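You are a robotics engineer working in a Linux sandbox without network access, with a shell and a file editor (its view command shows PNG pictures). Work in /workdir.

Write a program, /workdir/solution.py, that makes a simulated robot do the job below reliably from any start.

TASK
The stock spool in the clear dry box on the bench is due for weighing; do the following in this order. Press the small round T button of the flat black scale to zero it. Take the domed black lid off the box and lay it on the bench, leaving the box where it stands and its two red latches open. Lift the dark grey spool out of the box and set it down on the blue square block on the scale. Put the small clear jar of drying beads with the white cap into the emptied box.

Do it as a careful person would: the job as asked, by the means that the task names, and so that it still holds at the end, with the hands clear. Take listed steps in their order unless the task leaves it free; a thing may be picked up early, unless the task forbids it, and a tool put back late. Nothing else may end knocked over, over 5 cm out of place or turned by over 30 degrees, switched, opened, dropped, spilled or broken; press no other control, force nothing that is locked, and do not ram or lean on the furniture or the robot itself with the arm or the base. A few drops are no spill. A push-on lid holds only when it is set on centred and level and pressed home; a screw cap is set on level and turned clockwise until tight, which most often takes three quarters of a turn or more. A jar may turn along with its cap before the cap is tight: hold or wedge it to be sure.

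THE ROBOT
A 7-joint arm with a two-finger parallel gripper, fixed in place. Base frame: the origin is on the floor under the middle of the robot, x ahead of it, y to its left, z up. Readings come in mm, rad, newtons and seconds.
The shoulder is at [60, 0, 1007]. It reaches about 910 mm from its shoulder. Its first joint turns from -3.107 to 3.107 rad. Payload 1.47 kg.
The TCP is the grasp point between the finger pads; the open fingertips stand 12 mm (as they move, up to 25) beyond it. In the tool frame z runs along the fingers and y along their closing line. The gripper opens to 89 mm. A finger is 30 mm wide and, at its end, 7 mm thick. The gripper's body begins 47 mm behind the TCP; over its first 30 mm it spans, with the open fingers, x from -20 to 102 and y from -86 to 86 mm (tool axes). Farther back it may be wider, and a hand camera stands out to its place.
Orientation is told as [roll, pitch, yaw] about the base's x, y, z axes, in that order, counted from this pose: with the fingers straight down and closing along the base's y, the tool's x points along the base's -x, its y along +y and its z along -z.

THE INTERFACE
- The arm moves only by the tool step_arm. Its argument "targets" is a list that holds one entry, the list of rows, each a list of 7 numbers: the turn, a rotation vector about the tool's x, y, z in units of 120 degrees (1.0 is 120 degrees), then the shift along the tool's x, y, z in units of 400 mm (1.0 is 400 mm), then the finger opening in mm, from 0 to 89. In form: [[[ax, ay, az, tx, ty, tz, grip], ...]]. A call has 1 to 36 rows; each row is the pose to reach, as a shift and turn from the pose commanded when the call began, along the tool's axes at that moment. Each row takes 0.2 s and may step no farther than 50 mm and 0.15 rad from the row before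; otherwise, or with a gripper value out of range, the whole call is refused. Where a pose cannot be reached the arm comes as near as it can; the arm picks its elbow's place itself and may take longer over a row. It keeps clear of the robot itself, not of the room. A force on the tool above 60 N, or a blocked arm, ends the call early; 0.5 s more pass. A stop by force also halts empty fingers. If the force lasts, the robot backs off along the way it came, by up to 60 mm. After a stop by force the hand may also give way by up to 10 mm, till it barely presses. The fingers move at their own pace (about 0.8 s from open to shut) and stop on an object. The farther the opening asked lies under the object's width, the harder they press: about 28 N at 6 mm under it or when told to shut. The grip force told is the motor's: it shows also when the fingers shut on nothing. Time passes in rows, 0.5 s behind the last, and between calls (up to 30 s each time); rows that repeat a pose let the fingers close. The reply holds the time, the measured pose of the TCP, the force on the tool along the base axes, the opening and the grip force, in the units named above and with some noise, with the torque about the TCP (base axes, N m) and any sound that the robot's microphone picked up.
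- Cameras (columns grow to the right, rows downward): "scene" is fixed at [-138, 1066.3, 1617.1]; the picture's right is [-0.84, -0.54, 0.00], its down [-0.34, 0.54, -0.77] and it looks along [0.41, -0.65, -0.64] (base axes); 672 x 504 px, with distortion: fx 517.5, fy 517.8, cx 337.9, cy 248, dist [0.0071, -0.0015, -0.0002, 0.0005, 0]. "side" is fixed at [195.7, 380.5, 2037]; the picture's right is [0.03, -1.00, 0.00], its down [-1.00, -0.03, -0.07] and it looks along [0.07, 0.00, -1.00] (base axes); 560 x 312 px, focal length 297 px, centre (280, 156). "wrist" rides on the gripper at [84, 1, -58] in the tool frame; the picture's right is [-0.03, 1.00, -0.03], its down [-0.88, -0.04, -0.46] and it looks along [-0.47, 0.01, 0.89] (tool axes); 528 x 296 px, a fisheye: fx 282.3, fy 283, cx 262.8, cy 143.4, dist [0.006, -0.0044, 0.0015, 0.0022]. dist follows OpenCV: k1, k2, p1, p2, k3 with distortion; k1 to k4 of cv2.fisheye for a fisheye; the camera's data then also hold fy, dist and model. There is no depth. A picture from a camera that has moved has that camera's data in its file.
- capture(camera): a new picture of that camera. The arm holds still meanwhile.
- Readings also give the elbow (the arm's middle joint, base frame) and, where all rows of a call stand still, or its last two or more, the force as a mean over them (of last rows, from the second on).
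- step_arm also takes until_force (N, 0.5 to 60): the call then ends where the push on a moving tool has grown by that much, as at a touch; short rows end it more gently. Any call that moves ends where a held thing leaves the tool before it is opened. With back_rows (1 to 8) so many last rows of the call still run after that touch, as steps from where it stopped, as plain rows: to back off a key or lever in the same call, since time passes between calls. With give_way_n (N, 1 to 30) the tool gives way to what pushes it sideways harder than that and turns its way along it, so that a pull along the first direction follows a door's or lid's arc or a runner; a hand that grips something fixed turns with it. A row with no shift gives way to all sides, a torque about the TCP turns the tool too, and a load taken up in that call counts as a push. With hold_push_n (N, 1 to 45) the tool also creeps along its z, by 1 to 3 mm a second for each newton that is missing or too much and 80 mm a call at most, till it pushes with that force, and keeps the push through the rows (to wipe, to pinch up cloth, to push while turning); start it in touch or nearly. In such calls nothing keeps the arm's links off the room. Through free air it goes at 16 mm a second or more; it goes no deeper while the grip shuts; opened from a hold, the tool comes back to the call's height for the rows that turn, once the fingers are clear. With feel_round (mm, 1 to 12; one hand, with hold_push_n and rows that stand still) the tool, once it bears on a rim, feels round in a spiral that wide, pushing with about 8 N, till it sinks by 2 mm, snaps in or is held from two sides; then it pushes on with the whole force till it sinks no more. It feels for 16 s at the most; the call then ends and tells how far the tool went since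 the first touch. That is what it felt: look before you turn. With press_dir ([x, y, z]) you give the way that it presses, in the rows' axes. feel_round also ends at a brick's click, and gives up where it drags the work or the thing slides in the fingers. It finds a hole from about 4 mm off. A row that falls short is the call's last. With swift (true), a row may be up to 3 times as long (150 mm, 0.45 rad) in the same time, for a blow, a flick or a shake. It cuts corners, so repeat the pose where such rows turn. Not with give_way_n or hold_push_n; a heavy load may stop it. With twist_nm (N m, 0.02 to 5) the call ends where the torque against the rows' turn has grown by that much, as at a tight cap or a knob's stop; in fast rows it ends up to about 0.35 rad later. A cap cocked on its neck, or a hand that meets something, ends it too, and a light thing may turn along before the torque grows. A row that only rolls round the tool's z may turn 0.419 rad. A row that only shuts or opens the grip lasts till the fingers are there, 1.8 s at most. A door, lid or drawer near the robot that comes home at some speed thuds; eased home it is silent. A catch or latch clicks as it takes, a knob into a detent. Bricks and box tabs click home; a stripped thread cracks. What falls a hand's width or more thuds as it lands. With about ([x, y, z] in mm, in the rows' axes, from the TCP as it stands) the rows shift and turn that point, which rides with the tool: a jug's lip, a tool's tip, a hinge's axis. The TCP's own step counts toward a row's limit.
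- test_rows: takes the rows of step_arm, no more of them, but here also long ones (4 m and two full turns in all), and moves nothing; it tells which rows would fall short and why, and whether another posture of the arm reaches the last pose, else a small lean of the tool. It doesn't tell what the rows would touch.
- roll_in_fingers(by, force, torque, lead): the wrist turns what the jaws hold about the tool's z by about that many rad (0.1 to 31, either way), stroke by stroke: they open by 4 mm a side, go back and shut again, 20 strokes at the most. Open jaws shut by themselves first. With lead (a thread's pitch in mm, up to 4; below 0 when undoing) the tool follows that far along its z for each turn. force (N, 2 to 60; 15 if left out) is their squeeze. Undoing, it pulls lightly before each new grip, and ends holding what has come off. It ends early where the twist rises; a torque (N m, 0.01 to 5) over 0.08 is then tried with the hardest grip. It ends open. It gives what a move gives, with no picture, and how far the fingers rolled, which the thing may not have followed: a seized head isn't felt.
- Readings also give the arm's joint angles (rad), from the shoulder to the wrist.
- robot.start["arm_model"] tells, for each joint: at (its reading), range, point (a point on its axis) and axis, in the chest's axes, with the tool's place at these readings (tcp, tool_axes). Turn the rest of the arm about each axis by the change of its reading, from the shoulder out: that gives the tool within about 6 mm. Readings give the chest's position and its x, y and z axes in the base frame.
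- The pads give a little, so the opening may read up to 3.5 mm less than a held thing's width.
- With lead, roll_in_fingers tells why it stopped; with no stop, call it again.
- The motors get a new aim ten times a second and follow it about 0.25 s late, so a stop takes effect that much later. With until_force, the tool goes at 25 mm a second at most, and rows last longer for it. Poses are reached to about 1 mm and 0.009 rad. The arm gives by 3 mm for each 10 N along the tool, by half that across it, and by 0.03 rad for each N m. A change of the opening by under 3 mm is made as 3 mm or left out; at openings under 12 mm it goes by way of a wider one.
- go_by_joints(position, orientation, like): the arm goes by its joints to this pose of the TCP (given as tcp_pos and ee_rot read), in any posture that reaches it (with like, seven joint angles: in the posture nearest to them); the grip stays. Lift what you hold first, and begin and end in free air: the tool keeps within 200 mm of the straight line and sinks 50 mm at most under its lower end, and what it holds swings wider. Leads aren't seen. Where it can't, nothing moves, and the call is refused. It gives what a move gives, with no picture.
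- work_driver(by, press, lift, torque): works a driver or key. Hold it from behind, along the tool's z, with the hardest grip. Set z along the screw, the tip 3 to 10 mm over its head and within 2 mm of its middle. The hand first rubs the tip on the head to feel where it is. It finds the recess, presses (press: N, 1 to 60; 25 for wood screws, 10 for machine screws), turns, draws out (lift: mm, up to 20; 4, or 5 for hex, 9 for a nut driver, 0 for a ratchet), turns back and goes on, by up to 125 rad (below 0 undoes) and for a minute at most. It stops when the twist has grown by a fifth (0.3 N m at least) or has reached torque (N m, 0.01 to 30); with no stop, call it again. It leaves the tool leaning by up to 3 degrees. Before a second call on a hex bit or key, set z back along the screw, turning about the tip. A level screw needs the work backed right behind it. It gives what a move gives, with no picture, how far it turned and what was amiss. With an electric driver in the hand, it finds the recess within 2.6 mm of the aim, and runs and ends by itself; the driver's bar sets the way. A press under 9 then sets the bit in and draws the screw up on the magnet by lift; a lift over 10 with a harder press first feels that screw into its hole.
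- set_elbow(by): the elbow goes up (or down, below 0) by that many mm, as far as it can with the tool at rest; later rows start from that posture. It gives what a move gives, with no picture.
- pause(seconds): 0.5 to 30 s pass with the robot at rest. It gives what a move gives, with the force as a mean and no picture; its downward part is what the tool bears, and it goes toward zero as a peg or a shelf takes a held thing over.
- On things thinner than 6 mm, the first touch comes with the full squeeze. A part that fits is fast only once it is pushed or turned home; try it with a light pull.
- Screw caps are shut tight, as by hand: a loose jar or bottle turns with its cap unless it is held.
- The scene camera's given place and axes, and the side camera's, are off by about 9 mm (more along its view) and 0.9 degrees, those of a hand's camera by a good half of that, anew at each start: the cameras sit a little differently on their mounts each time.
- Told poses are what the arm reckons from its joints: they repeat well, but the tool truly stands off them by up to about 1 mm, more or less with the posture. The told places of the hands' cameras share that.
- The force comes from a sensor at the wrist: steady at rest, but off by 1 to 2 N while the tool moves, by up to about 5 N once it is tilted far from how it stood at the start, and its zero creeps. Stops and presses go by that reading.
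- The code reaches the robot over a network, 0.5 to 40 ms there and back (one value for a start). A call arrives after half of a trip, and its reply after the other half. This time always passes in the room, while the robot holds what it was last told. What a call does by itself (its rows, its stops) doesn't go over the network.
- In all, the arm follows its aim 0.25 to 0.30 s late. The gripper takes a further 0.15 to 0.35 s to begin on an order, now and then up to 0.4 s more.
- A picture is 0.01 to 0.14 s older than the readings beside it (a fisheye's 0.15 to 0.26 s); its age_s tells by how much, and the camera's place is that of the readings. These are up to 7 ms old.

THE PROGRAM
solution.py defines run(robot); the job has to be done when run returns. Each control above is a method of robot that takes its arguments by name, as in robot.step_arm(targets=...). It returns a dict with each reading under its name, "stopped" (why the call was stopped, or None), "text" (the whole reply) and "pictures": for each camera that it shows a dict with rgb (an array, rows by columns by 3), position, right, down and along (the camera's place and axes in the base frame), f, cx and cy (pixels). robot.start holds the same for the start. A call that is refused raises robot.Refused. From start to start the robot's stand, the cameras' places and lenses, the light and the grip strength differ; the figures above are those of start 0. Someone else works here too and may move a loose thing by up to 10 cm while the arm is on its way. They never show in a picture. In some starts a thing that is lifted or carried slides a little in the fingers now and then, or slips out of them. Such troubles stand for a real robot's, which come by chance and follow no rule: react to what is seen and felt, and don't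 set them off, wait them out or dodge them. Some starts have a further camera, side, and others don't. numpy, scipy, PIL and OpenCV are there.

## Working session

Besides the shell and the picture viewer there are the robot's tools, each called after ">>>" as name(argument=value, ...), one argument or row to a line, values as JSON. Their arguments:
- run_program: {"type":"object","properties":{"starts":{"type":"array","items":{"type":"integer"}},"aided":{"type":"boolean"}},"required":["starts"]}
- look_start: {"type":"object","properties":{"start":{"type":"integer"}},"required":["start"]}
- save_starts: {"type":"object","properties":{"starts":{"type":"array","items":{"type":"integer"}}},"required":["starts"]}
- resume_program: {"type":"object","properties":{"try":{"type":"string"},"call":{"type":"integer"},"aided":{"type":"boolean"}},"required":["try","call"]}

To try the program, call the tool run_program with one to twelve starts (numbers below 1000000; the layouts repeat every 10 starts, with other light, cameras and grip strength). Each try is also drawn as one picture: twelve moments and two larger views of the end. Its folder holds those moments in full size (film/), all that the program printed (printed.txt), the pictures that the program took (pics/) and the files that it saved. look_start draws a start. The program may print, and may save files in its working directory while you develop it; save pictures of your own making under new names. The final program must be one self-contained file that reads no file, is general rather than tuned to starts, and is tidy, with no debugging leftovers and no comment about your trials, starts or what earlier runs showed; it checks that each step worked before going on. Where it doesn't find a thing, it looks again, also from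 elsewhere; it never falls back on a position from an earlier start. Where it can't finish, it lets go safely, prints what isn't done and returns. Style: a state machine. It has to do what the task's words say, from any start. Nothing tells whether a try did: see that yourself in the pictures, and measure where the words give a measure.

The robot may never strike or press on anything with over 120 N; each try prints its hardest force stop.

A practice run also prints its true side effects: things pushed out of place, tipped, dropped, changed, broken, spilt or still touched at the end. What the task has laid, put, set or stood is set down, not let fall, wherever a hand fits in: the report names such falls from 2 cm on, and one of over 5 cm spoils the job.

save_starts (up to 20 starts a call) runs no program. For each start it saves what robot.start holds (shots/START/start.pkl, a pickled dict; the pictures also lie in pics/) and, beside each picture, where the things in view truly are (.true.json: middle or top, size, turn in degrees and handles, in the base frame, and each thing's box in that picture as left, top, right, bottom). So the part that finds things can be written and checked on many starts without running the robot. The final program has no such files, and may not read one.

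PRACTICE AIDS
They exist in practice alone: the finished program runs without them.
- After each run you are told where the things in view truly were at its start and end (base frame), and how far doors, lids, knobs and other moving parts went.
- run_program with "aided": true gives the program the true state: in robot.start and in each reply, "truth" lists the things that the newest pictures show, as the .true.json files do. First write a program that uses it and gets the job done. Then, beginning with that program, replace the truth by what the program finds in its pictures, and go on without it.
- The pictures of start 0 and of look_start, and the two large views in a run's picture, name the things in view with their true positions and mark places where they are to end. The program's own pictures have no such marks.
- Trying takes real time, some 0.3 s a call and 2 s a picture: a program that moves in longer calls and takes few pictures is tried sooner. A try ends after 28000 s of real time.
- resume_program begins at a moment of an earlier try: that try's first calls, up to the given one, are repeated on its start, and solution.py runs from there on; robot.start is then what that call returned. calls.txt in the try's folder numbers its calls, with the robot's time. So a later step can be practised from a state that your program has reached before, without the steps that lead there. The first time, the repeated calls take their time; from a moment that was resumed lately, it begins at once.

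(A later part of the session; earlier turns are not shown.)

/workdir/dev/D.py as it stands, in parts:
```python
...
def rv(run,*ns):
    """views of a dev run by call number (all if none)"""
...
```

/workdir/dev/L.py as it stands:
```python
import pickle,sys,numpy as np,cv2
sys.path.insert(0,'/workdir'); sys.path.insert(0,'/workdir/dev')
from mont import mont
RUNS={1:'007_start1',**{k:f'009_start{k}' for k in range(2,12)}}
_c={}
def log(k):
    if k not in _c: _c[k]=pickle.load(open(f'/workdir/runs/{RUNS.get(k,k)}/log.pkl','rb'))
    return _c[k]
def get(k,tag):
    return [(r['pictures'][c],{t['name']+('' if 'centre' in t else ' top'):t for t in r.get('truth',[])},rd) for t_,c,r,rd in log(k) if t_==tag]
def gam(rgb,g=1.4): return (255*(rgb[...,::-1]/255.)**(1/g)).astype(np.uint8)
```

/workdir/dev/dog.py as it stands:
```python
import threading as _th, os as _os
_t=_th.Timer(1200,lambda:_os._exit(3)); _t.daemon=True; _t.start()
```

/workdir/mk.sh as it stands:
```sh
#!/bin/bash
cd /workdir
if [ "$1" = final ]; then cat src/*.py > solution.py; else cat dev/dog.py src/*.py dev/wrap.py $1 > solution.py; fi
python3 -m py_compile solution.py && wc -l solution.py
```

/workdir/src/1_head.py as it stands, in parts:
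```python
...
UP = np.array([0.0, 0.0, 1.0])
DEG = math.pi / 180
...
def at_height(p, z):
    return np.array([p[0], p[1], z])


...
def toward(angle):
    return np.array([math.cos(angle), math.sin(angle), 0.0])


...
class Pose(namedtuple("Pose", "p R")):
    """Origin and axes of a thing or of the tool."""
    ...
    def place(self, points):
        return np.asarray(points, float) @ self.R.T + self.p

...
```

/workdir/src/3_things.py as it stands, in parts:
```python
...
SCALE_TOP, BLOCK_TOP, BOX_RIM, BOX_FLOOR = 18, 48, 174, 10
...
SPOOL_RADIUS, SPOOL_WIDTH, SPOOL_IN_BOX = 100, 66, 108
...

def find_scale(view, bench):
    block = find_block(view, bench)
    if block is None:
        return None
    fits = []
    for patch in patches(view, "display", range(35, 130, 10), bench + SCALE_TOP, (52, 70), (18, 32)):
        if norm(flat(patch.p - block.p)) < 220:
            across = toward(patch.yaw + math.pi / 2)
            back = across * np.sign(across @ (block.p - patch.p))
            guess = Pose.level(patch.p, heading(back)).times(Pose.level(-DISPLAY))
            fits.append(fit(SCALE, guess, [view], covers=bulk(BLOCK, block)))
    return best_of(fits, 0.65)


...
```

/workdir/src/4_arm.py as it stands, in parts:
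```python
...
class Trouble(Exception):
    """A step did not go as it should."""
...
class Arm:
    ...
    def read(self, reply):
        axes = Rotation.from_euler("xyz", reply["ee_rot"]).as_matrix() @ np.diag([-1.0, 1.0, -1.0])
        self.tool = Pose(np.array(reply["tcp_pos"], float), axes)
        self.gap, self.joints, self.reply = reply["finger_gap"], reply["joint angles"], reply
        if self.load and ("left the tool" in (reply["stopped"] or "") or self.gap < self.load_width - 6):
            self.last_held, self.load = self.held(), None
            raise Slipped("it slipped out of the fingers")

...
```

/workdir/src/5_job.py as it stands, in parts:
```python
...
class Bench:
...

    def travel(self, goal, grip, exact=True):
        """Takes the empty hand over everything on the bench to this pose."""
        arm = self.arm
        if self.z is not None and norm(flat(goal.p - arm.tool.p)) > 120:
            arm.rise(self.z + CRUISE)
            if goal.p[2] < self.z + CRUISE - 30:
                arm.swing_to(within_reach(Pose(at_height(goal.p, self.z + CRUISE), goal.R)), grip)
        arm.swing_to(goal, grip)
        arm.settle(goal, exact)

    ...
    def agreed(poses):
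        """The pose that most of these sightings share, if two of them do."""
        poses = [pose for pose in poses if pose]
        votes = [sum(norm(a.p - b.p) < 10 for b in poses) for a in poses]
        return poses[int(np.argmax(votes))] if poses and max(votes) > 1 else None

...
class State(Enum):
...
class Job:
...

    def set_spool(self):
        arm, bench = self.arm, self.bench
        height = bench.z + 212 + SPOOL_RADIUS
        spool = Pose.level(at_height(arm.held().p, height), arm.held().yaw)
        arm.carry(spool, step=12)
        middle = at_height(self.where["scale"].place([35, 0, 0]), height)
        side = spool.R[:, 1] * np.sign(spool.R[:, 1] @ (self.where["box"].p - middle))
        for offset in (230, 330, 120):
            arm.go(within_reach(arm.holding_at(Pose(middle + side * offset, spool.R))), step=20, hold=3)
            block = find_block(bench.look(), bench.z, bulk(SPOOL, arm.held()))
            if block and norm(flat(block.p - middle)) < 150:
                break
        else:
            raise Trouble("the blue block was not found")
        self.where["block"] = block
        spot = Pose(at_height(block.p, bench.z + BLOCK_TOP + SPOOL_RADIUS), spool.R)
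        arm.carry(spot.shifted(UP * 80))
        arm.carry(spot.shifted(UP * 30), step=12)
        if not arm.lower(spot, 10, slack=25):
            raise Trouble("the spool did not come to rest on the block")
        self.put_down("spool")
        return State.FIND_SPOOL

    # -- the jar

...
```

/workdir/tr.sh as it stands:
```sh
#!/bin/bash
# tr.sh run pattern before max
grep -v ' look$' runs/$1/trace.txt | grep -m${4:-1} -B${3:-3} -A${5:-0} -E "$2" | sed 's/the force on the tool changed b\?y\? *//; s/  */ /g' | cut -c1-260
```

View /workdir/v/m.png

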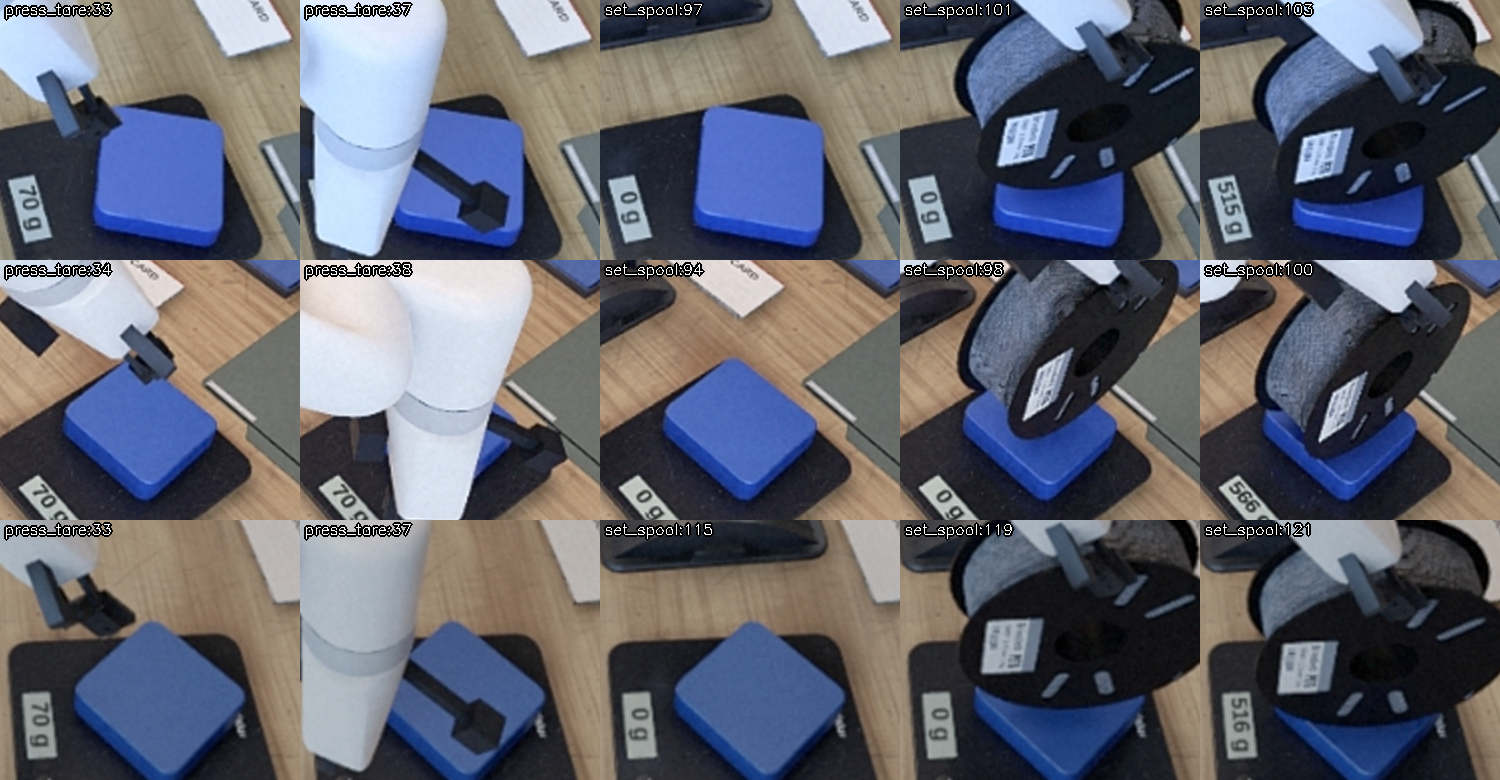

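```bash
cd /workdir && cat > /tmp/e.py <<'E'
import sys; sys.path.insert(0,'dev'); from ed import *
rep('''def find_scale(view, bench):''','''def blue_round(picture, point):
    """Which pixels round a point are blue in a picture of the scene camera."""
    q = np.array([picture[k] for k in ("right", "down", "along")], float) @ (point - picture["position"])
    x, y, size = np.r_[q[:2], 200] * picture["f"] / q[2]
    crop = cv2.getRectSubPix(np.ascontiguousarray(picture["rgb"], np.uint8), (int(size), int(size)),
                             (x + picture["cx"], y + picture["cy"]))
    return crop[..., 2] > 1.4 * crop[..., 0] + 20


def near_edge_moved(before, after):
    """Whether the lowest quarter of a mask has changed."""
    front = np.cumsum(before.sum(1)) > 0.8 * before.sum()
    return (before & after)[front].sum() < 0.65 * (before | after)[front].sum()


def find_scale(view, bench):''')
rep('the lowest quarter of','the lowest fifth of')
rep('''    def travel(self, goal''','''    def scene(self):
        return self.robot.capture(camera="scene")["pictures"]["scene"]

    def travel(self, goal''')
rep('''    def set_spool(self):
''','''    def set_spool(self):
        """The hand sees the block only from aside, so the scene camera watches that it stays in place."""
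''')
rep('''        self.where["block"] = block
''','''        self.where["block"] = block
        before = blue_round(bench.scene(), block.place(UP * BLOCK_TOP))
''')
rep('''            raise Trouble("the spool did not come to rest on the block")
''','''            raise Trouble("the spool did not come to rest on the block")
        after = blue_round(bench.scene(), block.place(UP * BLOCK_TOP))
        if near_edge_moved(before, after) and self.visits[State.SET_SPOOL] < 3:
            raise Trouble("the block was moved")
''')
E
python3 /tmp/e.py; cat > /tmp/a.py <<'E'
exec(open('/workdir/dev/D.py').read())
for run in ('034_start42','034_start45','034_start48'):
    T=rv(run)[-1].T; c=np.array(T['weighing riser']['centre'])+15*UP
    P=[r['pictures'][cam] for tag,cam,r,rd in log(run) if cam=='scene' and 'spool' in tag]; print(np.round(P[0]['position']),P[0]['along'],P[0]['f'],P[0]['rgb'].shape)
    a=blue_round(P[0],c); front = np.cumsum(a.sum(1)) > 0.8 * a.sum(); o=[]
    for d in [0*UP]+[22*toward(x*DEG) for x in range(0,360,45)]:
        b=blue_round(P[2],c+d); o.append((a&b)[front].sum()/(a|b)[front].sum() if a.shape==b.shape else (lambda b:(a&b)[front].sum()/(a|b)[front].sum())(cv2.getRectSubPix(np.uint8(b),a.shape,((len(b)-1)/2,)*2)>0))
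    print(a.shape,a.sum(),np.round(o,2))
E
python3 /tmp/a.py; ./tr.sh 034_start48 TROUBLE 4 1 2
```

```text
[ 706. -253. 1702.] [-0.3593  0.6279 -0.6904] 485.0 (504, 672, 3)
(111, 111) 4318 [0.83 0.59 0.5  0.49 0.47 0.54 0.66 0.44 0.4 ]
[ 487. -377. 1662.] [-0.0864  0.7384 -0.6689] 468.6 (504, 672, 3)
(103, 103) 3407 [0.97 0.46 0.55 0.4  0.49 0.49 0.55 0.38 0.46]
[ 783.  -61. 1668.] [-0.5595  0.4897 -0.6687] 475.7 (504, 672, 3)
(114, 114) 4444 [0.94 0.51 0.48 0.64 0.44 0.58 0.48 0.53 0.41]
 64 88.6 [ 264 705 1081] st 551 F [0.4, -0.9, 0.0] g 24.0 u3 
 65 90.4 [ 264 706 1081] st 551 F [-1.6, 1.5, -0.4] g 12.8 
 66 92.5 [ 264 705 1092] st 554 F [-0.2, -0.9, -1.7] g 12.4 pop [lid in hand [-79. -2. -48.] tilt 1]
 67 94.0 [ 264 706 1127] st 570 F [0.0, -1.0, 0.2] g 0.0 row 4: the held thing left the tool; th [lid in hand [-106. -0. -17.] tilt 0]
TROUBLE grip_lid Slipped('it slipped out of the fingers')
STATE find_lid
 68 94.9 [ 264 706 1143] st 578 F [1.0, -1.1, -0.1] g 0.0 
```

```bash
cd /workdir && cat > /tmp/e.py <<'E'
import sys; sys.path.insert(0,'dev'); from ed import *
rep('''        after = blue_round(bench.scene(), block.place(UP * BLOCK_TOP))
        if near_edge_moved(before, after) and self.visits[State.SET_SPOOL] < 3:
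''','''        if not seen_twice and near_edge_moved(before, blue_round(bench.scene(), top)):
''')
rep('''        self.where["block"] = block
        before = blue_round(bench.scene(), block.place(UP * BLOCK_TOP))
        spot = Pose(at_height(block.p, bench.z + BLOCK_TOP + SPOOL_RADIUS), spool.R)
''','''        seen_twice = bench.agreed([block, self.where.get("block")])
        self.where["block"], top = block, block.place(UP * BLOCK_TOP)
        before = blue_round(bench.scene(), top)
        spot = Pose(top + UP * SPOOL_RADIUS, spool.R)
''')
E
python3 /tmp/e.py; ./mk.sh
```

```text
1414 solution.py
```

>>> run_program(
  starts=[50,51,52,53,54,55,56,57,58,59,60,61],
  aided=true,
)

```text
start 50: the program ran to its end; ended at 243 s after 153 calls; force stops 0; side effects: none; picture: runs/035_start50/film.png
truly, at the start (base frame, mm): kitchen scale tare button middle [568.0, 154.0, 872.0], slid to -0.0 (shut 0.0, open 2.0); rear dry box middle [242.0, 579.0, 940.0], turned -41.0 degrees; filament spool middle [242.0, 579.0, 961.0], turned 49.0 degrees; weighing riser top [599.0, 290.0, 901.0], turned -63.0 degrees; desiccant jar middle [21.0, 705.0, 917.0], turned -41.0 degrees; rear dry box top [242.0, 579.0, 863.0], turned -41.0 degrees; rear dry box lid middle [242.0, 579.0, 1056.0], turned -41.0 degrees; rear dry box left latch middle [182.0, 631.0, 1033.0], turned to 60.0 degrees (shut 0.0, open 60.0); rear dry box right latch middle [302.0, 527.0, 1033.0], turned to 60.0 degrees (shut 0.0, open 60.0); jar lid middle [21.0, 705.0, 977.0], turned -41.0 degrees
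truly, at the end (base frame, mm): kitchen scale tare button middle [568.0, 154.0, 872.0], slid to -0.0 (shut 0.0, open 2.0); rear dry box middle [242.0, 579.0, 940.0], turned -41.0 degrees; filament spool middle [602.0, 293.0, 1001.0], turned -131.0 degrees; weighing riser top [599.0, 290.0, 901.0], turned -63.0 degrees; desiccant jar middle [238.0, 574.0, 924.0], turned 6.0 degrees; rear dry box left latch middle [182.0, 631.0, 1033.0], turned to 60.0 degrees (shut 0.0, open 60.0); rear dry box right latch middle [302.0, 527.0, 1033.0], turned to 60.0 degrees (shut 0.0, open 60.0); jar lid middle [233.0, 569.0, 984.0], turned 6.0 degrees; rear dry box lid middle [407.0, 425.0, 882.0], turned -39.0 degrees; sanding block middle [406.0, 721.0, 868.0], turned -22.0 degrees; nail brush middle [306.0, 824.0, 870.0], turned -105.0 degrees; printed clip middle [491.0, 616.0, 861.0], turned 153.0 degrees; sponge middle [164.0, 856.0, 869.0]
truly, parts that move: kitchen scale tare button slides from 0 (shut) to 2 (open) mm: -0 at the start, -0 to 0.6 on the way, -0 at the end; rear dry box left latch turns from 0 (shut) to 60 (open) degrees: 60 at the start, 60 to 60 on the way, 60 at the end; rear dry box right latch turns from 0 (shut) to 60 (open) degrees: 60 at the start, 60 to 60 on the way, 60 at the end; tool drawer slides from 0 (shut) to 380 (open) mm: 36.1 at the start, 36.1 to 36.1 on the way, 36.1 at the end; spares drawer slides from 0 (shut) to 380 (open) mm: 0 at the start, 0 to 0 on the way, 0 at the end; dryer heat dial turns from -50 (shut) to 50 (open) degrees: -50 at the start, -50 to -50 on the way, -50 at the end
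TROUBLE lay_lid Slipped('it slipped out of the fingers')

start 51: the program ran to its end; ended at 249 s after 158 calls; force stops 0; side effects: none; picture: runs/035_start51/film.png
truly, at the start (base frame, mm): kitchen scale tare button middle [545.0, 60.0, 867.0], slid to -0.0 (shut 0.0, open 2.0); rear dry box middle [304.0, 538.0, 935.0], turned -52.0 degrees; filament spool middle [304.0, 538.0, 956.0], turned 39.0 degrees; weighing riser top [604.0, 148.0, 896.0], turned -42.0 degrees; desiccant jar middle [110.0, 703.0, 912.0], turned -52.0 degrees; rear dry box top [304.0, 538.0, 858.0], turned -52.0 degrees
truly, at the end (base frame, mm): kitchen scale tare button middle [545.0, 60.0, 867.0], slid to -0.0 (shut 0.0, open 2.0); rear dry box middle [304.0, 538.0, 935.0], turned -52.0 degrees; filament spool middle [598.0, 142.0, 996.0], turned 38.0 degrees; weighing riser top [604.0, 148.0, 896.0], turned -42.0 degrees; desiccant jar middle [310.0, 540.0, 919.0], turned -9.0 degrees; rear dry box right latch middle [353.0, 475.0, 1028.0], turned to 60.0 degrees (shut 0.0, open 60.0); rear dry box left latch middle [255.0, 600.0, 1028.0], turned to 60.0 degrees (shut 0.0, open 60.0); jar lid middle [316.0, 544.0, 979.0], turned -9.0 degrees; rear dry box lid middle [437.0, 351.0, 877.0], turned -52.0 degrees; printed clip middle [509.0, 526.0, 856.0], turned 111.0 degrees; sanding block middle [520.0, 639.0, 863.0], turned -14.0 degrees; nail brush middle [441.0, 767.0, 865.0], turned -75.0 degrees; sponge middle [313.0, 817.0, 864.0]
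truly, parts that move: kitchen scale tare button slides from 0 (shut) to 2 (open) mm: -0 at the start, -0 to -0 on the way, -0 at the end; rear dry box right latch turns from 0 (shut) to 60 (open) degrees: 60 at the start, 60 to 60 on the way, 60 at the end; rear dry box left latch turns from 0 (shut) to 60 (open) degrees: 60 at the start, 60 to 60 on the way, 60 at the end; tool drawer slides from 0 (shut) to 380 (open) mm: 27.5 at the start, 27.5 to 27.5 on the way, 27.5 at the end; dryer heat dial turns from -50 (shut) to 50 (open) degrees: -50 at the start, -50 to -50 on the way, -50 at the end
smooth

start 52: the program ran to its end; ended at 246 s after 161 calls; force stops 0; side effects: none; picture: runs/035_start52/film.png
truly, at the start (base frame, mm): kitchen scale tare button middle [589.0, 100.0, 874.0], slid to -0.0 (shut 0.0, open 2.0); rear dry box middle [319.0, 562.0, 942.0], turned -48.0 degrees; filament spool middle [319.0, 562.0, 962.0], turned 42.0 degrees; weighing riser top [643.0, 222.0, 902.0], turned 15.0 degrees; desiccant jar middle [115.0, 716.0, 919.0], turned -48.0 degrees; rear dry box top [319.0, 562.0, 865.0], turned -48.0 degrees; rear dry box right latch middle [372.0, 503.0, 1035.0], turned to 60.0 degrees (shut 0.0, open 60.0); rear dry box lid middle [319.0, 562.0, 1058.0], turned -48.0 degrees
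truly, at the end (base frame, mm): kitchen scale tare button middle [589.0, 100.0, 874.0], slid to -0.0 (shut 0.0, open 2.0); rear dry box middle [319.0, 562.0, 942.0], turned -48.0 degrees; filament spool middle [648.0, 226.0, 1003.0], turned -138.0 degrees; weighing riser top [643.0, 222.0, 902.0], turned 15.0 degrees; desiccant jar middle [317.0, 560.0, 929.0], turned -1.0 degrees; rear dry box left latch middle [266.0, 621.0, 1035.0], turned to 60.0 degrees (shut 0.0, open 60.0); rear dry box right latch middle [372.0, 503.0, 1035.0], turned to 59.8 degrees (shut 0.0, open 60.0); jar lid middle [315.0, 557.0, 989.0], turned -1.0 degrees; rear dry box lid middle [467.0, 384.0, 883.0], turned -48.0 degrees; nail brush middle [359.0, 770.0, 872.0], turned -43.0 degrees; printed clip middle [521.0, 606.0, 863.0], turned 163.0 degrees; sanding block middle [494.0, 685.0, 870.0], turned 2.0 degrees; sponge middle [277.0, 846.0, 871.0]
truly, parts that move: kitchen scale tare button slides from 0 (shut) to 2 (open) mm: -0 at the start, -0 to 1.5 on the way, -0 at the end; rear dry box right latch turns from 0 (shut) to 60 (open) degrees: 60 at the start, 59.8 to 60 on the way, 59.8 at the end; rear dry box left latch turns from 0 (shut) to 60 (open) degrees: 60 at the start, 60 to 60 on the way, 60 at the end; tool drawer slides from 0 (shut) to 380 (open) mm: 0 at the start, 0 to 0 on the way, 0 at the end; spares drawer slides from 0 (shut) to 380 (open) mm: 0 at the start, 0 to 0 on the way, 0 at the end; dryer heat dial turns from -50 (shut) to 50 (open) degrees: -50 at the start, -50 to -50 on the way, -50 at the end
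TROUBLE lay_lid Slipped('it slipped out of the fingers')

start 53: the program ran to its end; ended at 229 s after 139 calls; force stops 0; side effects: none; picture: runs/035_start53/film.png
truly, at the start (base frame, mm): kitchen scale tare button middle [598.0, 102.0, 866.0], slid to -0.0 (shut 0.0, open 2.0); rear dry box middle [304.0, 549.0, 934.0], turned -45.0 degrees; filament spool middle [304.0, 549.0, 954.0], turned 45.0 degrees; weighing riser top [642.0, 230.0, 894.0], turned 98.0 degrees; desiccant jar middle [92.0, 691.0, 911.0], turned -45.0 degrees; rear dry box lid middle [304.0, 549.0, 1050.0], turned -45.0 degrees; rear dry box right latch middle [360.0, 493.0, 1026.0], turned to 60.0 degrees (shut 0.0, open 60.0); rear dry box left latch middle [248.0, 605.0, 1026.0], turned to 60.0 degrees (shut 0.0, open 60.0)
truly, at the end (base frame, mm): kitchen scale tare button middle [598.0, 102.0, 866.0], slid to -0.0 (shut 0.0, open 2.0); rear dry box middle [304.0, 549.0, 934.0], turned -45.0 degrees; filament spool middle [640.0, 224.0, 995.0], turned 45.0 degrees; weighing riser top [642.0, 230.0, 894.0], turned 98.0 degrees; desiccant jar middle [305.0, 548.0, 922.0], turned 2.0 degrees; rear dry box left latch middle [248.0, 606.0, 1026.0], turned to 60.0 degrees (shut 0.0, open 60.0); rear dry box right latch middle [360.0, 493.0, 1026.0], turned to 60.0 degrees (shut 0.0, open 60.0); jar lid middle [305.0, 548.0, 982.0], turned 2.0 degrees; rear dry box lid middle [459.0, 379.0, 875.0], turned -45.0 degrees; printed clip middle [512.0, 547.0, 855.0], turned -18.0 degrees; sanding block middle [513.0, 653.0, 862.0], turned -29.0 degrees; sponge middle [247.0, 824.0, 863.0]; nail brush middle [420.0, 794.0, 864.0], turned -114.0 degrees
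truly, parts that move: kitchen scale tare button slides from 0 (shut) to 2 (open) mm: -0 at the start, -0 to 1.2 on the way, -0 at the end; rear dry box right latch turns from 0 (shut) to 60 (open) degrees: 60 at the start, 60 to 60 on the way, 60 at the end; rear dry box left latch turns from 0 (shut) to 60 (open) degrees: 60 at the start, 60 to 60 on the way, 60 at the end; dryer start key slides from 0 (shut) to 2 (open) mm: -0 at the start, -0 to -0 on the way, -0 at the end; tool drawer slides from 0 (shut) to 380 (open) mm: 0 at the start, 0 to 0 on the way, 0 at the end; spares drawer slides from 0 (shut) to 380 (open) mm: 65.1 at the start, 65.1 to 65.1 on the way, 65.1 at the end; dryer heat dial turns from -50 (shut) to 50 (open) degrees: -50 at the start, -50 to -50 on the way, -50 at the end; printer nine start key slides from 0 (shut) to 2 (open) mm: -0 at the start, -0 to -0 on the way, -0 at the end
smooth

start 54: the program ran to its end; ended at 231 s after 139 calls; force stops 0; side effects: none; picture: runs/035_start54/film.png
truly, at the start (base frame, mm): kitchen scale tare button middle [581.0, 161.0, 860.0], slid to -0.0 (shut 0.0, open 2.0); rear dry box middle [302.0, 619.0, 928.0], turned -47.0 degrees; filament spool middle [302.0, 619.0, 949.0], turned 43.0 degrees; weighing riser top [628.0, 286.0, 889.0], turned 112.0 degrees; desiccant jar middle [96.0, 768.0, 905.0], turned -47.0 degrees; rear dry box top [302.0, 619.0, 851.0], turned -47.0 degrees
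truly, at the end (base frame, mm): kitchen scale tare button middle [581.0, 161.0, 860.0], slid to -0.0 (shut 0.0, open 2.0); rear dry box middle [302.0, 617.0, 928.0], turned -47.0 degrees; filament spool middle [624.0, 282.0, 989.0], turned 43.0 degrees; weighing riser top [628.0, 286.0, 889.0], turned 112.0 degrees; desiccant jar middle [308.0, 621.0, 912.0], turned -3.0 degrees; rear dry box right latch middle [356.0, 559.0, 1021.0], turned to 60.0 degrees (shut 0.0, open 60.0); rear dry box left latch middle [248.0, 676.0, 1021.0], turned to 60.0 degrees (shut 0.0, open 60.0); jar lid middle [312.0, 625.0, 972.0], turned -3.0 degrees; printed clip middle [487.0, 588.0, 849.0], turned -171.0 degrees; rear dry box lid middle [460.0, 435.0, 870.0], turned -47.0 degrees; nail brush middle [381.0, 827.0, 858.0], turned -139.0 degrees; sanding block middle [498.0, 744.0, 856.0], turned -34.0 degrees
truly, parts that move: kitchen scale tare button slides from 0 (shut) to 2 (open) mm: -0 at the start, -0 to 0.5 on the way, -0 at the end; rear dry box left latch turns from 0 (shut) to 60 (open) degrees: 60 at the start, 60 to 60 on the way, 60 at the end; rear dry box right latch turns from 0 (shut) to 60 (open) degrees: 60 at the start, 60 to 60 on the way, 60 at the end; tool drawer slides from 0 (shut) to 380 (open) mm: 67 at the start, 67 to 67 on the way, 67 at the end; spares drawer slides from 0 (shut) to 380 (open) mm: 0 at the start, 0 to 0 on the way, 0 at the end; dryer heat dial turns from -50 (shut) to 50 (open) degrees: -50 at the start, -50 to -50 on the way, -50 at the end
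smooth

start 55: the program ran to its end; ended at 231 s after 145 calls; force stops 0; side effects: none; picture: runs/035_start55/film.png
truly, at the start (base frame, mm): kitchen scale tare button middle [629.0, 50.0, 864.0], slid to -0.0 (shut 0.0, open 2.0); rear dry box middle [365.0, 516.0, 932.0], turned -49.0 degrees; filament spool middle [365.0, 516.0, 953.0], turned 41.0 degrees; weighing riser top [679.0, 181.0, 893.0], turned -48.0 degrees; desiccant jar middle [164.0, 672.0, 909.0], turned -49.0 degrees; rear dry box right latch middle [417.0, 456.0, 1025.0], turned to 60.0 degrees (shut 0.0, open 60.0); rear dry box lid middle [365.0, 516.0, 1048.0], turned -49.0 degrees; rear dry box left latch middle [313.0, 576.0, 1025.0], turned to 60.0 degrees (shut 0.0, open 60.0)
truly, at the end (base frame, mm): kitchen scale tare button middle [629.0, 50.0, 864.0], slid to -0.0 (shut 0.0, open 2.0); rear dry box middle [366.0, 516.0, 932.0], turned -49.0 degrees; filament spool middle [684.0, 184.0, 993.0], turned -139.0 degrees; weighing riser top [679.0, 181.0, 893.0], turned -48.0 degrees; desiccant jar middle [362.0, 511.0, 916.0], turned 2.0 degrees; rear dry box top [366.0, 516.0, 855.0], turned -49.0 degrees; rear dry box left latch middle [314.0, 576.0, 1025.0], turned to 60.0 degrees (shut 0.0, open 60.0); rear dry box right latch middle [418.0, 456.0, 1025.0], turned to 60.0 degrees (shut 0.0, open 60.0); jar lid middle [356.0, 507.0, 976.0], turned 2.0 degrees; rear dry box lid middle [508.0, 336.0, 874.0], turned -49.0 degrees; sanding block middle [530.0, 632.0, 860.0], turned 13.0 degrees; printed clip middle [601.0, 550.0, 853.0], turned -172.0 degrees; sponge middle [324.0, 794.0, 862.0]; nail brush middle [433.0, 778.0, 862.0], turned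 -85.0 degrees
truly, parts that move: kitchen scale tare button slides from 0 (shut) to 2 (open) mm: -0 at the start, -0 to 0.7 on the way, -0 at the end; rear dry box right latch turns from 0 (shut) to 60 (open) degrees: 60 at the start, 60 to 60 on the way, 60 at the end; rear dry box left latch turns from 0 (shut) to 60 (open) degrees: 60 at the start, 60 to 60 on the way, 60 at the end; tool drawer slides from 0 (shut) to 380 (open) mm: 0 at the start, 0 to 0 on the way, 0 at the end; spares drawer slides from 0 (shut) to 380 (open) mm: 0 at the start, 0 to 0 on the way, 0 at the end; dryer heat dial turns from -50 (shut) to 50 (open) degrees: -50 at the start, -50 to -50 on the way, -50 at the end
TROUBLE set_spool Trouble('the block was moved')

start 56: the program ran to its end; ended at 228 s after 143 calls; force stops 0; side effects: none; picture: runs/035_start56/film.png
truly, at the start (base frame, mm): kitchen scale tare button middle [640.0, 186.0, 874.0], slid to -0.0 (shut 0.0, open 2.0); rear dry box middle [318.0, 613.0, 942.0], turned -42.0 degrees; filament spool middle [318.0, 613.0, 963.0], turned 49.0 degrees; weighing riser top [683.0, 307.0, 903.0], turned 90.0 degrees; desiccant jar middle [98.0, 742.0, 919.0], turned -42.0 degrees; rear dry box top [318.0, 613.0, 865.0], turned -42.0 degrees
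truly, at the end (base frame, mm): kitchen scale tare button middle [640.0, 186.0, 874.0], slid to -0.0 (shut 0.0, open 2.0); rear dry box middle [320.0, 611.0, 942.0], turned -41.0 degrees; filament spool middle [688.0, 312.0, 1003.0], turned -132.0 degrees; weighing riser top [683.0, 307.0, 903.0], turned 90.0 degrees; desiccant jar middle [320.0, 611.0, 930.0], turned 10.0 degrees; rear dry box top [320.0, 611.0, 865.0], turned -41.0 degrees; rear dry box left latch middle [260.0, 663.0, 1035.0], turned to 60.0 degrees (shut 0.0, open 60.0); rear dry box right latch middle [380.0, 559.0, 1035.0], turned to 60.0 degrees (shut 0.0, open 60.0); jar lid middle [320.0, 612.0, 990.0], turned 10.0 degrees; rear dry box lid middle [484.0, 454.0, 884.0], turned -41.0 degrees; sanding block middle [466.0, 750.0, 870.0], turned 20.0 degrees; printed clip middle [515.0, 665.0, 863.0], turned -17.0 degrees; nail brush middle [411.0, 822.0, 872.0], turned -137.0 degrees; sponge middle [205.0, 915.0, 871.0]
truly, parts that move: kitchen scale tare button slides from 0 (shut) to 2 (open) mm: -0 at the start, -0 to 1.6 on the way, -0 at the end; rear dry box left latch turns from 0 (shut) to 60 (open) degrees: 60 at the start, 60 to 60 on the way, 60 at the end; rear dry box right latch turns from 0 (shut) to 60 (open) degrees: 60 at the start, 60 to 60 on the way, 60 at the end; tool drawer slides from 0 (shut) to 380 (open) mm: 0 at the start, 0 to 0 on the way, 0 at the end; spares drawer slides from 0 (shut) to 380 (open) mm: 0 at the start, 0 to 0 on the way, 0 at the end; dryer heat dial turns from -50 (shut) to 50 (open) degrees: -50 at the start, -50 to -50 on the way, -50 at the end
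smooth

start 57: the program ran to its end; ended at 249 s after 158 calls; force stops 0; side effects: none; picture: runs/035_start57/film.png
truly, at the start (base frame, mm): kitchen scale tare button middle [635.0, 170.0, 875.0], slid to -0.0 (shut 0.0, open 2.0); rear dry box middle [305.0, 592.0, 943.0], turned -41.0 degrees; filament spool middle [305.0, 592.0, 963.0], turned 50.0 degrees; weighing riser top [652.0, 300.0, 903.0], turned -144.0 degrees; desiccant jar middle [83.0, 717.0, 920.0], turned -41.0 degrees; rear dry box top [305.0, 592.0, 866.0], turned -41.0 degrees; rear dry box left latch middle [245.0, 644.0, 1036.0], turned to 60.0 degrees (shut 0.0, open 60.0); rear dry box lid middle [305.0, 592.0, 1059.0], turned -41.0 degrees; jar lid middle [83.0, 717.0, 980.0], turned -41.0 degrees; rear dry box right latch middle [365.0, 540.0, 1036.0], turned to 60.0 degrees (shut 0.0, open 60.0)
truly, at the end (base frame, mm): kitchen scale tare button middle [635.0, 170.0, 875.0], slid to -0.0 (shut 0.0, open 2.0); rear dry box middle [305.0, 592.0, 943.0], turned -41.0 degrees; filament spool middle [649.0, 296.0, 1004.0], turned 49.0 degrees; weighing riser top [652.0, 300.0, 903.0], turned -144.0 degrees; desiccant jar middle [307.0, 591.0, 931.0], turned 11.0 degrees; rear dry box right latch middle [366.0, 540.0, 1036.0], turned to 60.0 degrees (shut 0.0, open 60.0); rear dry box left latch middle [245.0, 644.0, 1036.0], turned to 60.0 degrees (shut 0.0, open 60.0); jar lid middle [307.0, 591.0, 991.0], turned 11.0 degrees; rear dry box lid middle [476.0, 437.0, 884.0], turned -41.0 degrees; nail brush middle [345.0, 789.0, 873.0], turned -128.0 degrees; sanding block middle [480.0, 703.0, 871.0], turned 55.0 degrees; printed clip middle [545.0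, 615.0, 864.0], turned 126.0 degrees
truly, parts that move: kitchen scale tare button slides from 0 (shut) to 2 (open) mm: -0 at the start, -0 to 1.6 on the way, -0 at the end; rear dry box left latch turns from 0 (shut) to 60 (open) degrees: 60 at the start, 60 to 60 on the way, 60 at the end; rear dry box right latch turns from 0 (shut) to 60 (open) degrees: 60 at the start, 60 to 60 on the way, 60 at the end; tool drawer slides from 0 (shut) to 380 (open) mm: 0 at the start, 0 to 0 on the way, 0 at the end; spares drawer slides from 0 (shut) to 380 (open) mm: 0 at the start, 0 to 0 on the way, 0 at the end; dryer heat dial turns from -50 (shut) to 50 (open) degrees: -50 at the start, -50 to -50 on the way, -50 at the end
TROUBLE grip_lid Slipped('it slipped out of the fingers')

start 58: the program ran to its end; ended at 240 s after 152 calls; force stops 0; side effects: none; picture: runs/035_start58/film.png
truly, at the start (base frame, mm): kitchen scale tare button middle [546.0, 225.0, 879.0], slid to -0.0 (shut 0.0, open 2.0); rear dry box middle [208.0, 640.0, 946.0], turned -39.0 degrees; filament spool middle [208.0, 640.0, 967.0], turned 51.0 degrees; weighing riser top [563.0, 347.0, 907.0], turned -94.0 degrees; desiccant jar middle [-17.0, 761.0, 923.0], turned -39.0 degrees; rear dry box right latch middle [269.0, 590.0, 1039.0], turned to 60.0 degrees (shut 0.0, open 60.0); rear dry box lid middle [208.0, 640.0, 1062.0], turned -39.0 degrees; rear dry box left latch middle [147.0, 691.0, 1039.0], turned to 60.0 degrees (shut 0.0, open 60.0)
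truly, at the end (base frame, mm): kitchen scale tare button middle [546.0, 225.0, 879.0], slid to -0.0 (shut 0.0, open 2.0); rear dry box middle [208.0, 639.0, 946.0], turned -40.0 degrees; filament spool middle [560.0, 342.0, 1007.0], turned 50.0 degrees; weighing riser top [563.0, 347.0, 907.0], turned -94.0 degrees; desiccant jar middle [212.0, 643.0, 930.0], turned 5.0 degrees; rear dry box left latch middle [147.0, 690.0, 1039.0], turned to 60.0 degrees (shut 0.0, open 60.0); rear dry box right latch middle [269.0, 588.0, 1039.0], turned to 59.9 degrees (shut 0.0, open 60.0); jar lid middle [215.0, 649.0, 990.0], turned 5.0 degrees; rear dry box lid middle [380.0, 487.0, 888.0], turned -40.0 degrees; printed clip middle [407.0, 697.0, 867.0], turned 169.0 degrees; sanding block middle [348.0, 803.0, 874.0], turned 25.0 degrees; nail brush middle [266.0, 913.0, 876.0], turned -125.0 degrees; sponge middle [147.0, 939.0, 876.0]
truly, parts that move: kitchen scale tare button slides from 0 (shut) to 2 (open) mm: -0 at the start, -0 to 0.7 on the way, -0 at the end; rear dry box right latch turns from 0 (shut) to 60 (open) degrees: 60 at the start, 59.9 to 60 on the way, 59.9 at the end; rear dry box left latch turns from 0 (shut) to 60 (open) degrees: 60 at the start, 60 to 60 on the way, 60 at the end; tool drawer slides from 0 (shut) to 380 (open) mm: 43.9 at the start, 43.9 to 43.9 on the way, 43.9 at the end; spares drawer slides from 0 (shut) to 380 (open) mm: 0 at the start, 0 to 0 on the way, 0 at the end; dryer heat dial turns from -50 (shut) to 50 (open) degrees: -50 at the start, -50 to -50 on the way, -50 at the end
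smooth

start 59: the program ran to its end; ended at 238 s after 164 calls; force stops 0; side effects: none; picture: runs/035_start59/film.png
truly, at the start (base frame, mm): kitchen scale tare button middle [591.0, 130.0, 867.0], slid to -0.0 (shut 0.0, open 2.0); rear dry box middle [330.0, 598.0, 935.0], turned -49.0 degrees; filament spool middle [330.0, 598.0, 956.0], turned 41.0 degrees; weighing riser top [642.0, 254.0, 895.0], turned -91.0 degrees; desiccant jar middle [129.0, 755.0, 912.0], turned -49.0 degrees; rear dry box top [330.0, 598.0, 858.0], turned -49.0 degrees; rear dry box right latch middle [382.0, 538.0, 1028.0], turned to 60.0 degrees (shut 0.0, open 60.0); rear dry box lid middle [330.0, 598.0, 1051.0], turned -49.0 degrees
truly, at the end (base frame, mm): kitchen scale tare button middle [591.0, 130.0, 867.0], slid to -0.0 (shut 0.0, open 2.0); rear dry box middle [330.0, 598.0, 935.0], turned -49.0 degrees; filament spool middle [638.0, 249.0, 996.0], turned 40.0 degrees; weighing riser top [642.0, 254.0, 895.0], turned -91.0 degrees; desiccant jar middle [247.0, 713.0, 888.0], turned -100.0 degrees; rear dry box top [330.0, 598.0, 858.0], turned -49.0 degrees; rear dry box left latch middle [278.0, 658.0, 1028.0], turned to 60.0 degrees (shut 0.0, open 60.0); rear dry box right latch middle [382.0, 538.0, 1028.0], turned to 60.0 degrees (shut 0.0, open 60.0); jar lid middle [306.0, 703.0, 888.0], turned -100.0 degrees; nail brush middle [456.0, 805.0, 865.0], turned -143.0 degrees; sanding block middle [519.0, 678.0, 863.0], turned -18.0 degrees; printed clip middle [521.0, 574.0, 856.0], turned 180.0 degrees; rear dry box lid middle [471.0, 416.0, 876.0], turned -49.0 degrees; sponge middle [274.0, 928.0, 864.0]; printed clip middle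 [420.0, 936.0, 856.0], turned 99.0 degrees; marker pen middle [606.0, 778.0, 857.0], turned -32.0 degrees
truly, parts that move: kitchen scale tare button slides from 0 (shut) to 2 (open) mm: -0 at the start, -0 to 0.7 on the way, -0 at the end; rear dry box right latch turns from 0 (shut) to 60 (open) degrees: 60 at the start, 60 to 60 on the way, 60 at the end; rear dry box left latch turns from 0 (shut) to 60 (open) degrees: 60 at the start, 60 to 60 on the way, 60 at the end; tool drawer slides from 0 (shut) to 380 (open) mm: 41.1 at the start, 41.1 to 41.1 on the way, 41.1 at the end; spares drawer slides from 0 (shut) to 380 (open) mm: 0 at the start, 0 to 0 on the way, 0 at the end; dryer heat dial turns from -50 (shut) to 50 (open) degrees: -50 at the start, -50 to -50 on the way, -50 at the end
Not done: putting the jar into the box (the jar lies where the hand can't take it).
TROUBLE stow_jar Slipped('it slipped out of the fingers') | TROUBLE grip_lying_jar Trouble("the jar lies where the hand can't take it") | TROUBLE grip_lying_jar Trouble("the jar lies where the hand can't take it") | TROUBLE grip_lying_jar Trouble("the jar lies where the hand can't take it") | TROUBLE grip_lying_jar Trouble("the jar lies where the hand can't take it") | TROUBLE grip_lying_jar Trouble("the jar lies where the hand can't take it")

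start 60: the program ran to its end; ended at 213 s after 139 calls; force stops 0; side effects: none; picture: runs/035_start60/film.png
truly, at the start (base frame, mm): kitchen scale tare button middle [568.0, 154.0, 872.0], slid to -0.0 (shut 0.0, open 2.0); rear dry box middle [242.0, 579.0, 940.0], turned -41.0 degrees; filament spool middle [242.0, 579.0, 961.0], turned 49.0 degrees; weighing riser top [599.0, 290.0, 901.0], turned -63.0 degrees; desiccant jar middle [21.0, 705.0, 917.0], turned -41.0 degrees; rear dry box top [242.0, 579.0, 863.0], turned -41.0 degrees; rear dry box left latch middle [182.0, 631.0, 1033.0], turned to 60.0 degrees (shut 0.0, open 60.0); rear dry box lid middle [242.0, 579.0, 1056.0], turned -41.0 degrees; jar lid middle [21.0, 705.0, 977.0], turned -41.0 degrees; rear dry box right latch middle [302.0, 527.0, 1033.0], turned to 60.0 degrees (shut 0.0, open 60.0)
truly, at the end (base frame, mm): kitchen scale tare button middle [568.0, 154.0, 872.0], slid to -0.0 (shut 0.0, open 2.0); rear dry box middle [242.0, 578.0, 940.0], turned -41.0 degrees; filament spool middle [596.0, 284.0, 1001.0], turned 49.0 degrees; weighing riser top [599.0, 290.0, 901.0], turned -63.0 degrees; desiccant jar middle [243.0, 577.0, 929.0], turned 5.0 degrees; rear dry box left latch middle [182.0, 630.0, 1033.0], turned to 60.0 degrees (shut 0.0, open 60.0); rear dry box right latch middle [302.0, 526.0, 1033.0], turned to 60.0 degrees (shut 0.0, open 60.0); jar lid middle [243.0, 578.0, 989.0], turned 5.0 degrees; rear dry box lid middle [409.0, 420.0, 882.0], turned -41.0 degrees; sanding block middle [406.0, 721.0, 868.0], turned -22.0 degrees; nail brush middle [306.0, 824.0, 870.0], turned -105.0 degrees; printed clip middle [491.0, 616.0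, 861.0], turned 153.0 degrees; sponge middle [164.0, 856.0, 869.0]
truly, parts that move: kitchen scale tare button slides from 0 (shut) to 2 (open) mm: -0 at the start, -0 to 2 on the way, -0 at the end; rear dry box left latch turns from 0 (shut) to 60 (open) degrees: 60 at the start, 60 to 60 on the way, 60 at the end; rear dry box right latch turns from 0 (shut) to 60 (open) degrees: 60 at the start, 60 to 60 on the way, 60 at the end; tool drawer slides from 0 (shut) to 380 (open) mm: 36.1 at the start, 36.1 to 36.1 on the way, 36.1 at the end; spares drawer slides from 0 (shut) to 380 (open) mm: 0 at the start, 0 to 0 on the way, 0 at the end; dryer heat dial turns from -50 (shut) to 50 (open) degrees: -50 at the start, -50 to -50 on the way, -50 at the end
smooth

start 61: the program ran to its end; ended at 223 s after 138 calls; force stops 0; side effects: none; picture: runs/035_start61/film.png
truly, at the start (base frame, mm): kitchen scale tare button middle [545.0, 60.0, 867.0], slid to -0.0 (shut 0.0, open 2.0); rear dry box middle [304.0, 538.0, 935.0], turned -52.0 degrees; filament spool middle [304.0, 538.0, 956.0], turned 39.0 degrees; weighing riser top [604.0, 148.0, 896.0], turned -42.0 degrees; desiccant jar middle [110.0, 703.0, 912.0], turned -52.0 degrees; rear dry box right latch middle [353.0, 475.0, 1028.0], turned to 60.0 degrees (shut 0.0, open 60.0); rear dry box lid middle [304.0, 538.0, 1051.0], turned -52.0 degrees
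truly, at the end (base frame, mm): kitchen scale tare button middle [545.0, 60.0, 867.0], slid to -0.0 (shut 0.0, open 2.0); rear dry box middle [304.0, 535.0, 935.0], turned -52.0 degrees; filament spool middle [598.0, 143.0, 996.0], turned 38.0 degrees; weighing riser top [603.0, 148.0, 896.0], turned -42.0 degrees; desiccant jar middle [299.0, 531.0, 919.0], turned -9.0 degrees; rear dry box top [304.0, 535.0, 858.0], turned -52.0 degrees; rear dry box right latch middle [353.0, 472.0, 1028.0], turned to 60.0 degrees (shut 0.0, open 60.0); rear dry box left latch middle [256.0, 597.0, 1028.0], turned to 60.0 degrees (shut 0.0, open 60.0); jar lid middle [293.0, 528.0, 979.0], turned -9.0 degrees; rear dry box lid middle [439.0, 351.0, 877.0], turned -52.0 degrees; printed clip middle [509.0, 526.0, 856.0], turned 111.0 degrees; sanding block middle [520.0, 639.0, 863.0], turned -14.0 degrees; nail brush middle [441.0, 767.0, 865.0], turned -75.0 degrees; sponge middle [313.0, 817.0, 864.0]
truly, parts that move: kitchen scale tare button slides from 0 (shut) to 2 (open) mm: -0 at the start, -0 to 1.9 on the way, -0 at the end; rear dry box right latch turns from 0 (shut) to 60 (open) degrees: 60 at the start, 60 to 60 on the way, 60 at the end; rear dry box left latch turns from 0 (shut) to 60 (open) degrees: 60 at the start, 60 to 60 on the way, 60 at the end; tool drawer slides from 0 (shut) to 380 (open) mm: 27.5 at the start, 27.5 to 27.5 on the way, 27.5 at the end; spares drawer slides from 0 (shut) to 380 (open) mm: 0 at the start, 0 to 0 on the way, 0 at the end; dryer heat dial turns from -50 (shut) to 50 (open) degrees: -50 at the start, -50 to -50 on the way, -50 at the end; dryer start key slides from 0 (shut) to 2 (open) mm: -0 at the start, -0 to -0 on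 the way, -0 at the end
smooth
```

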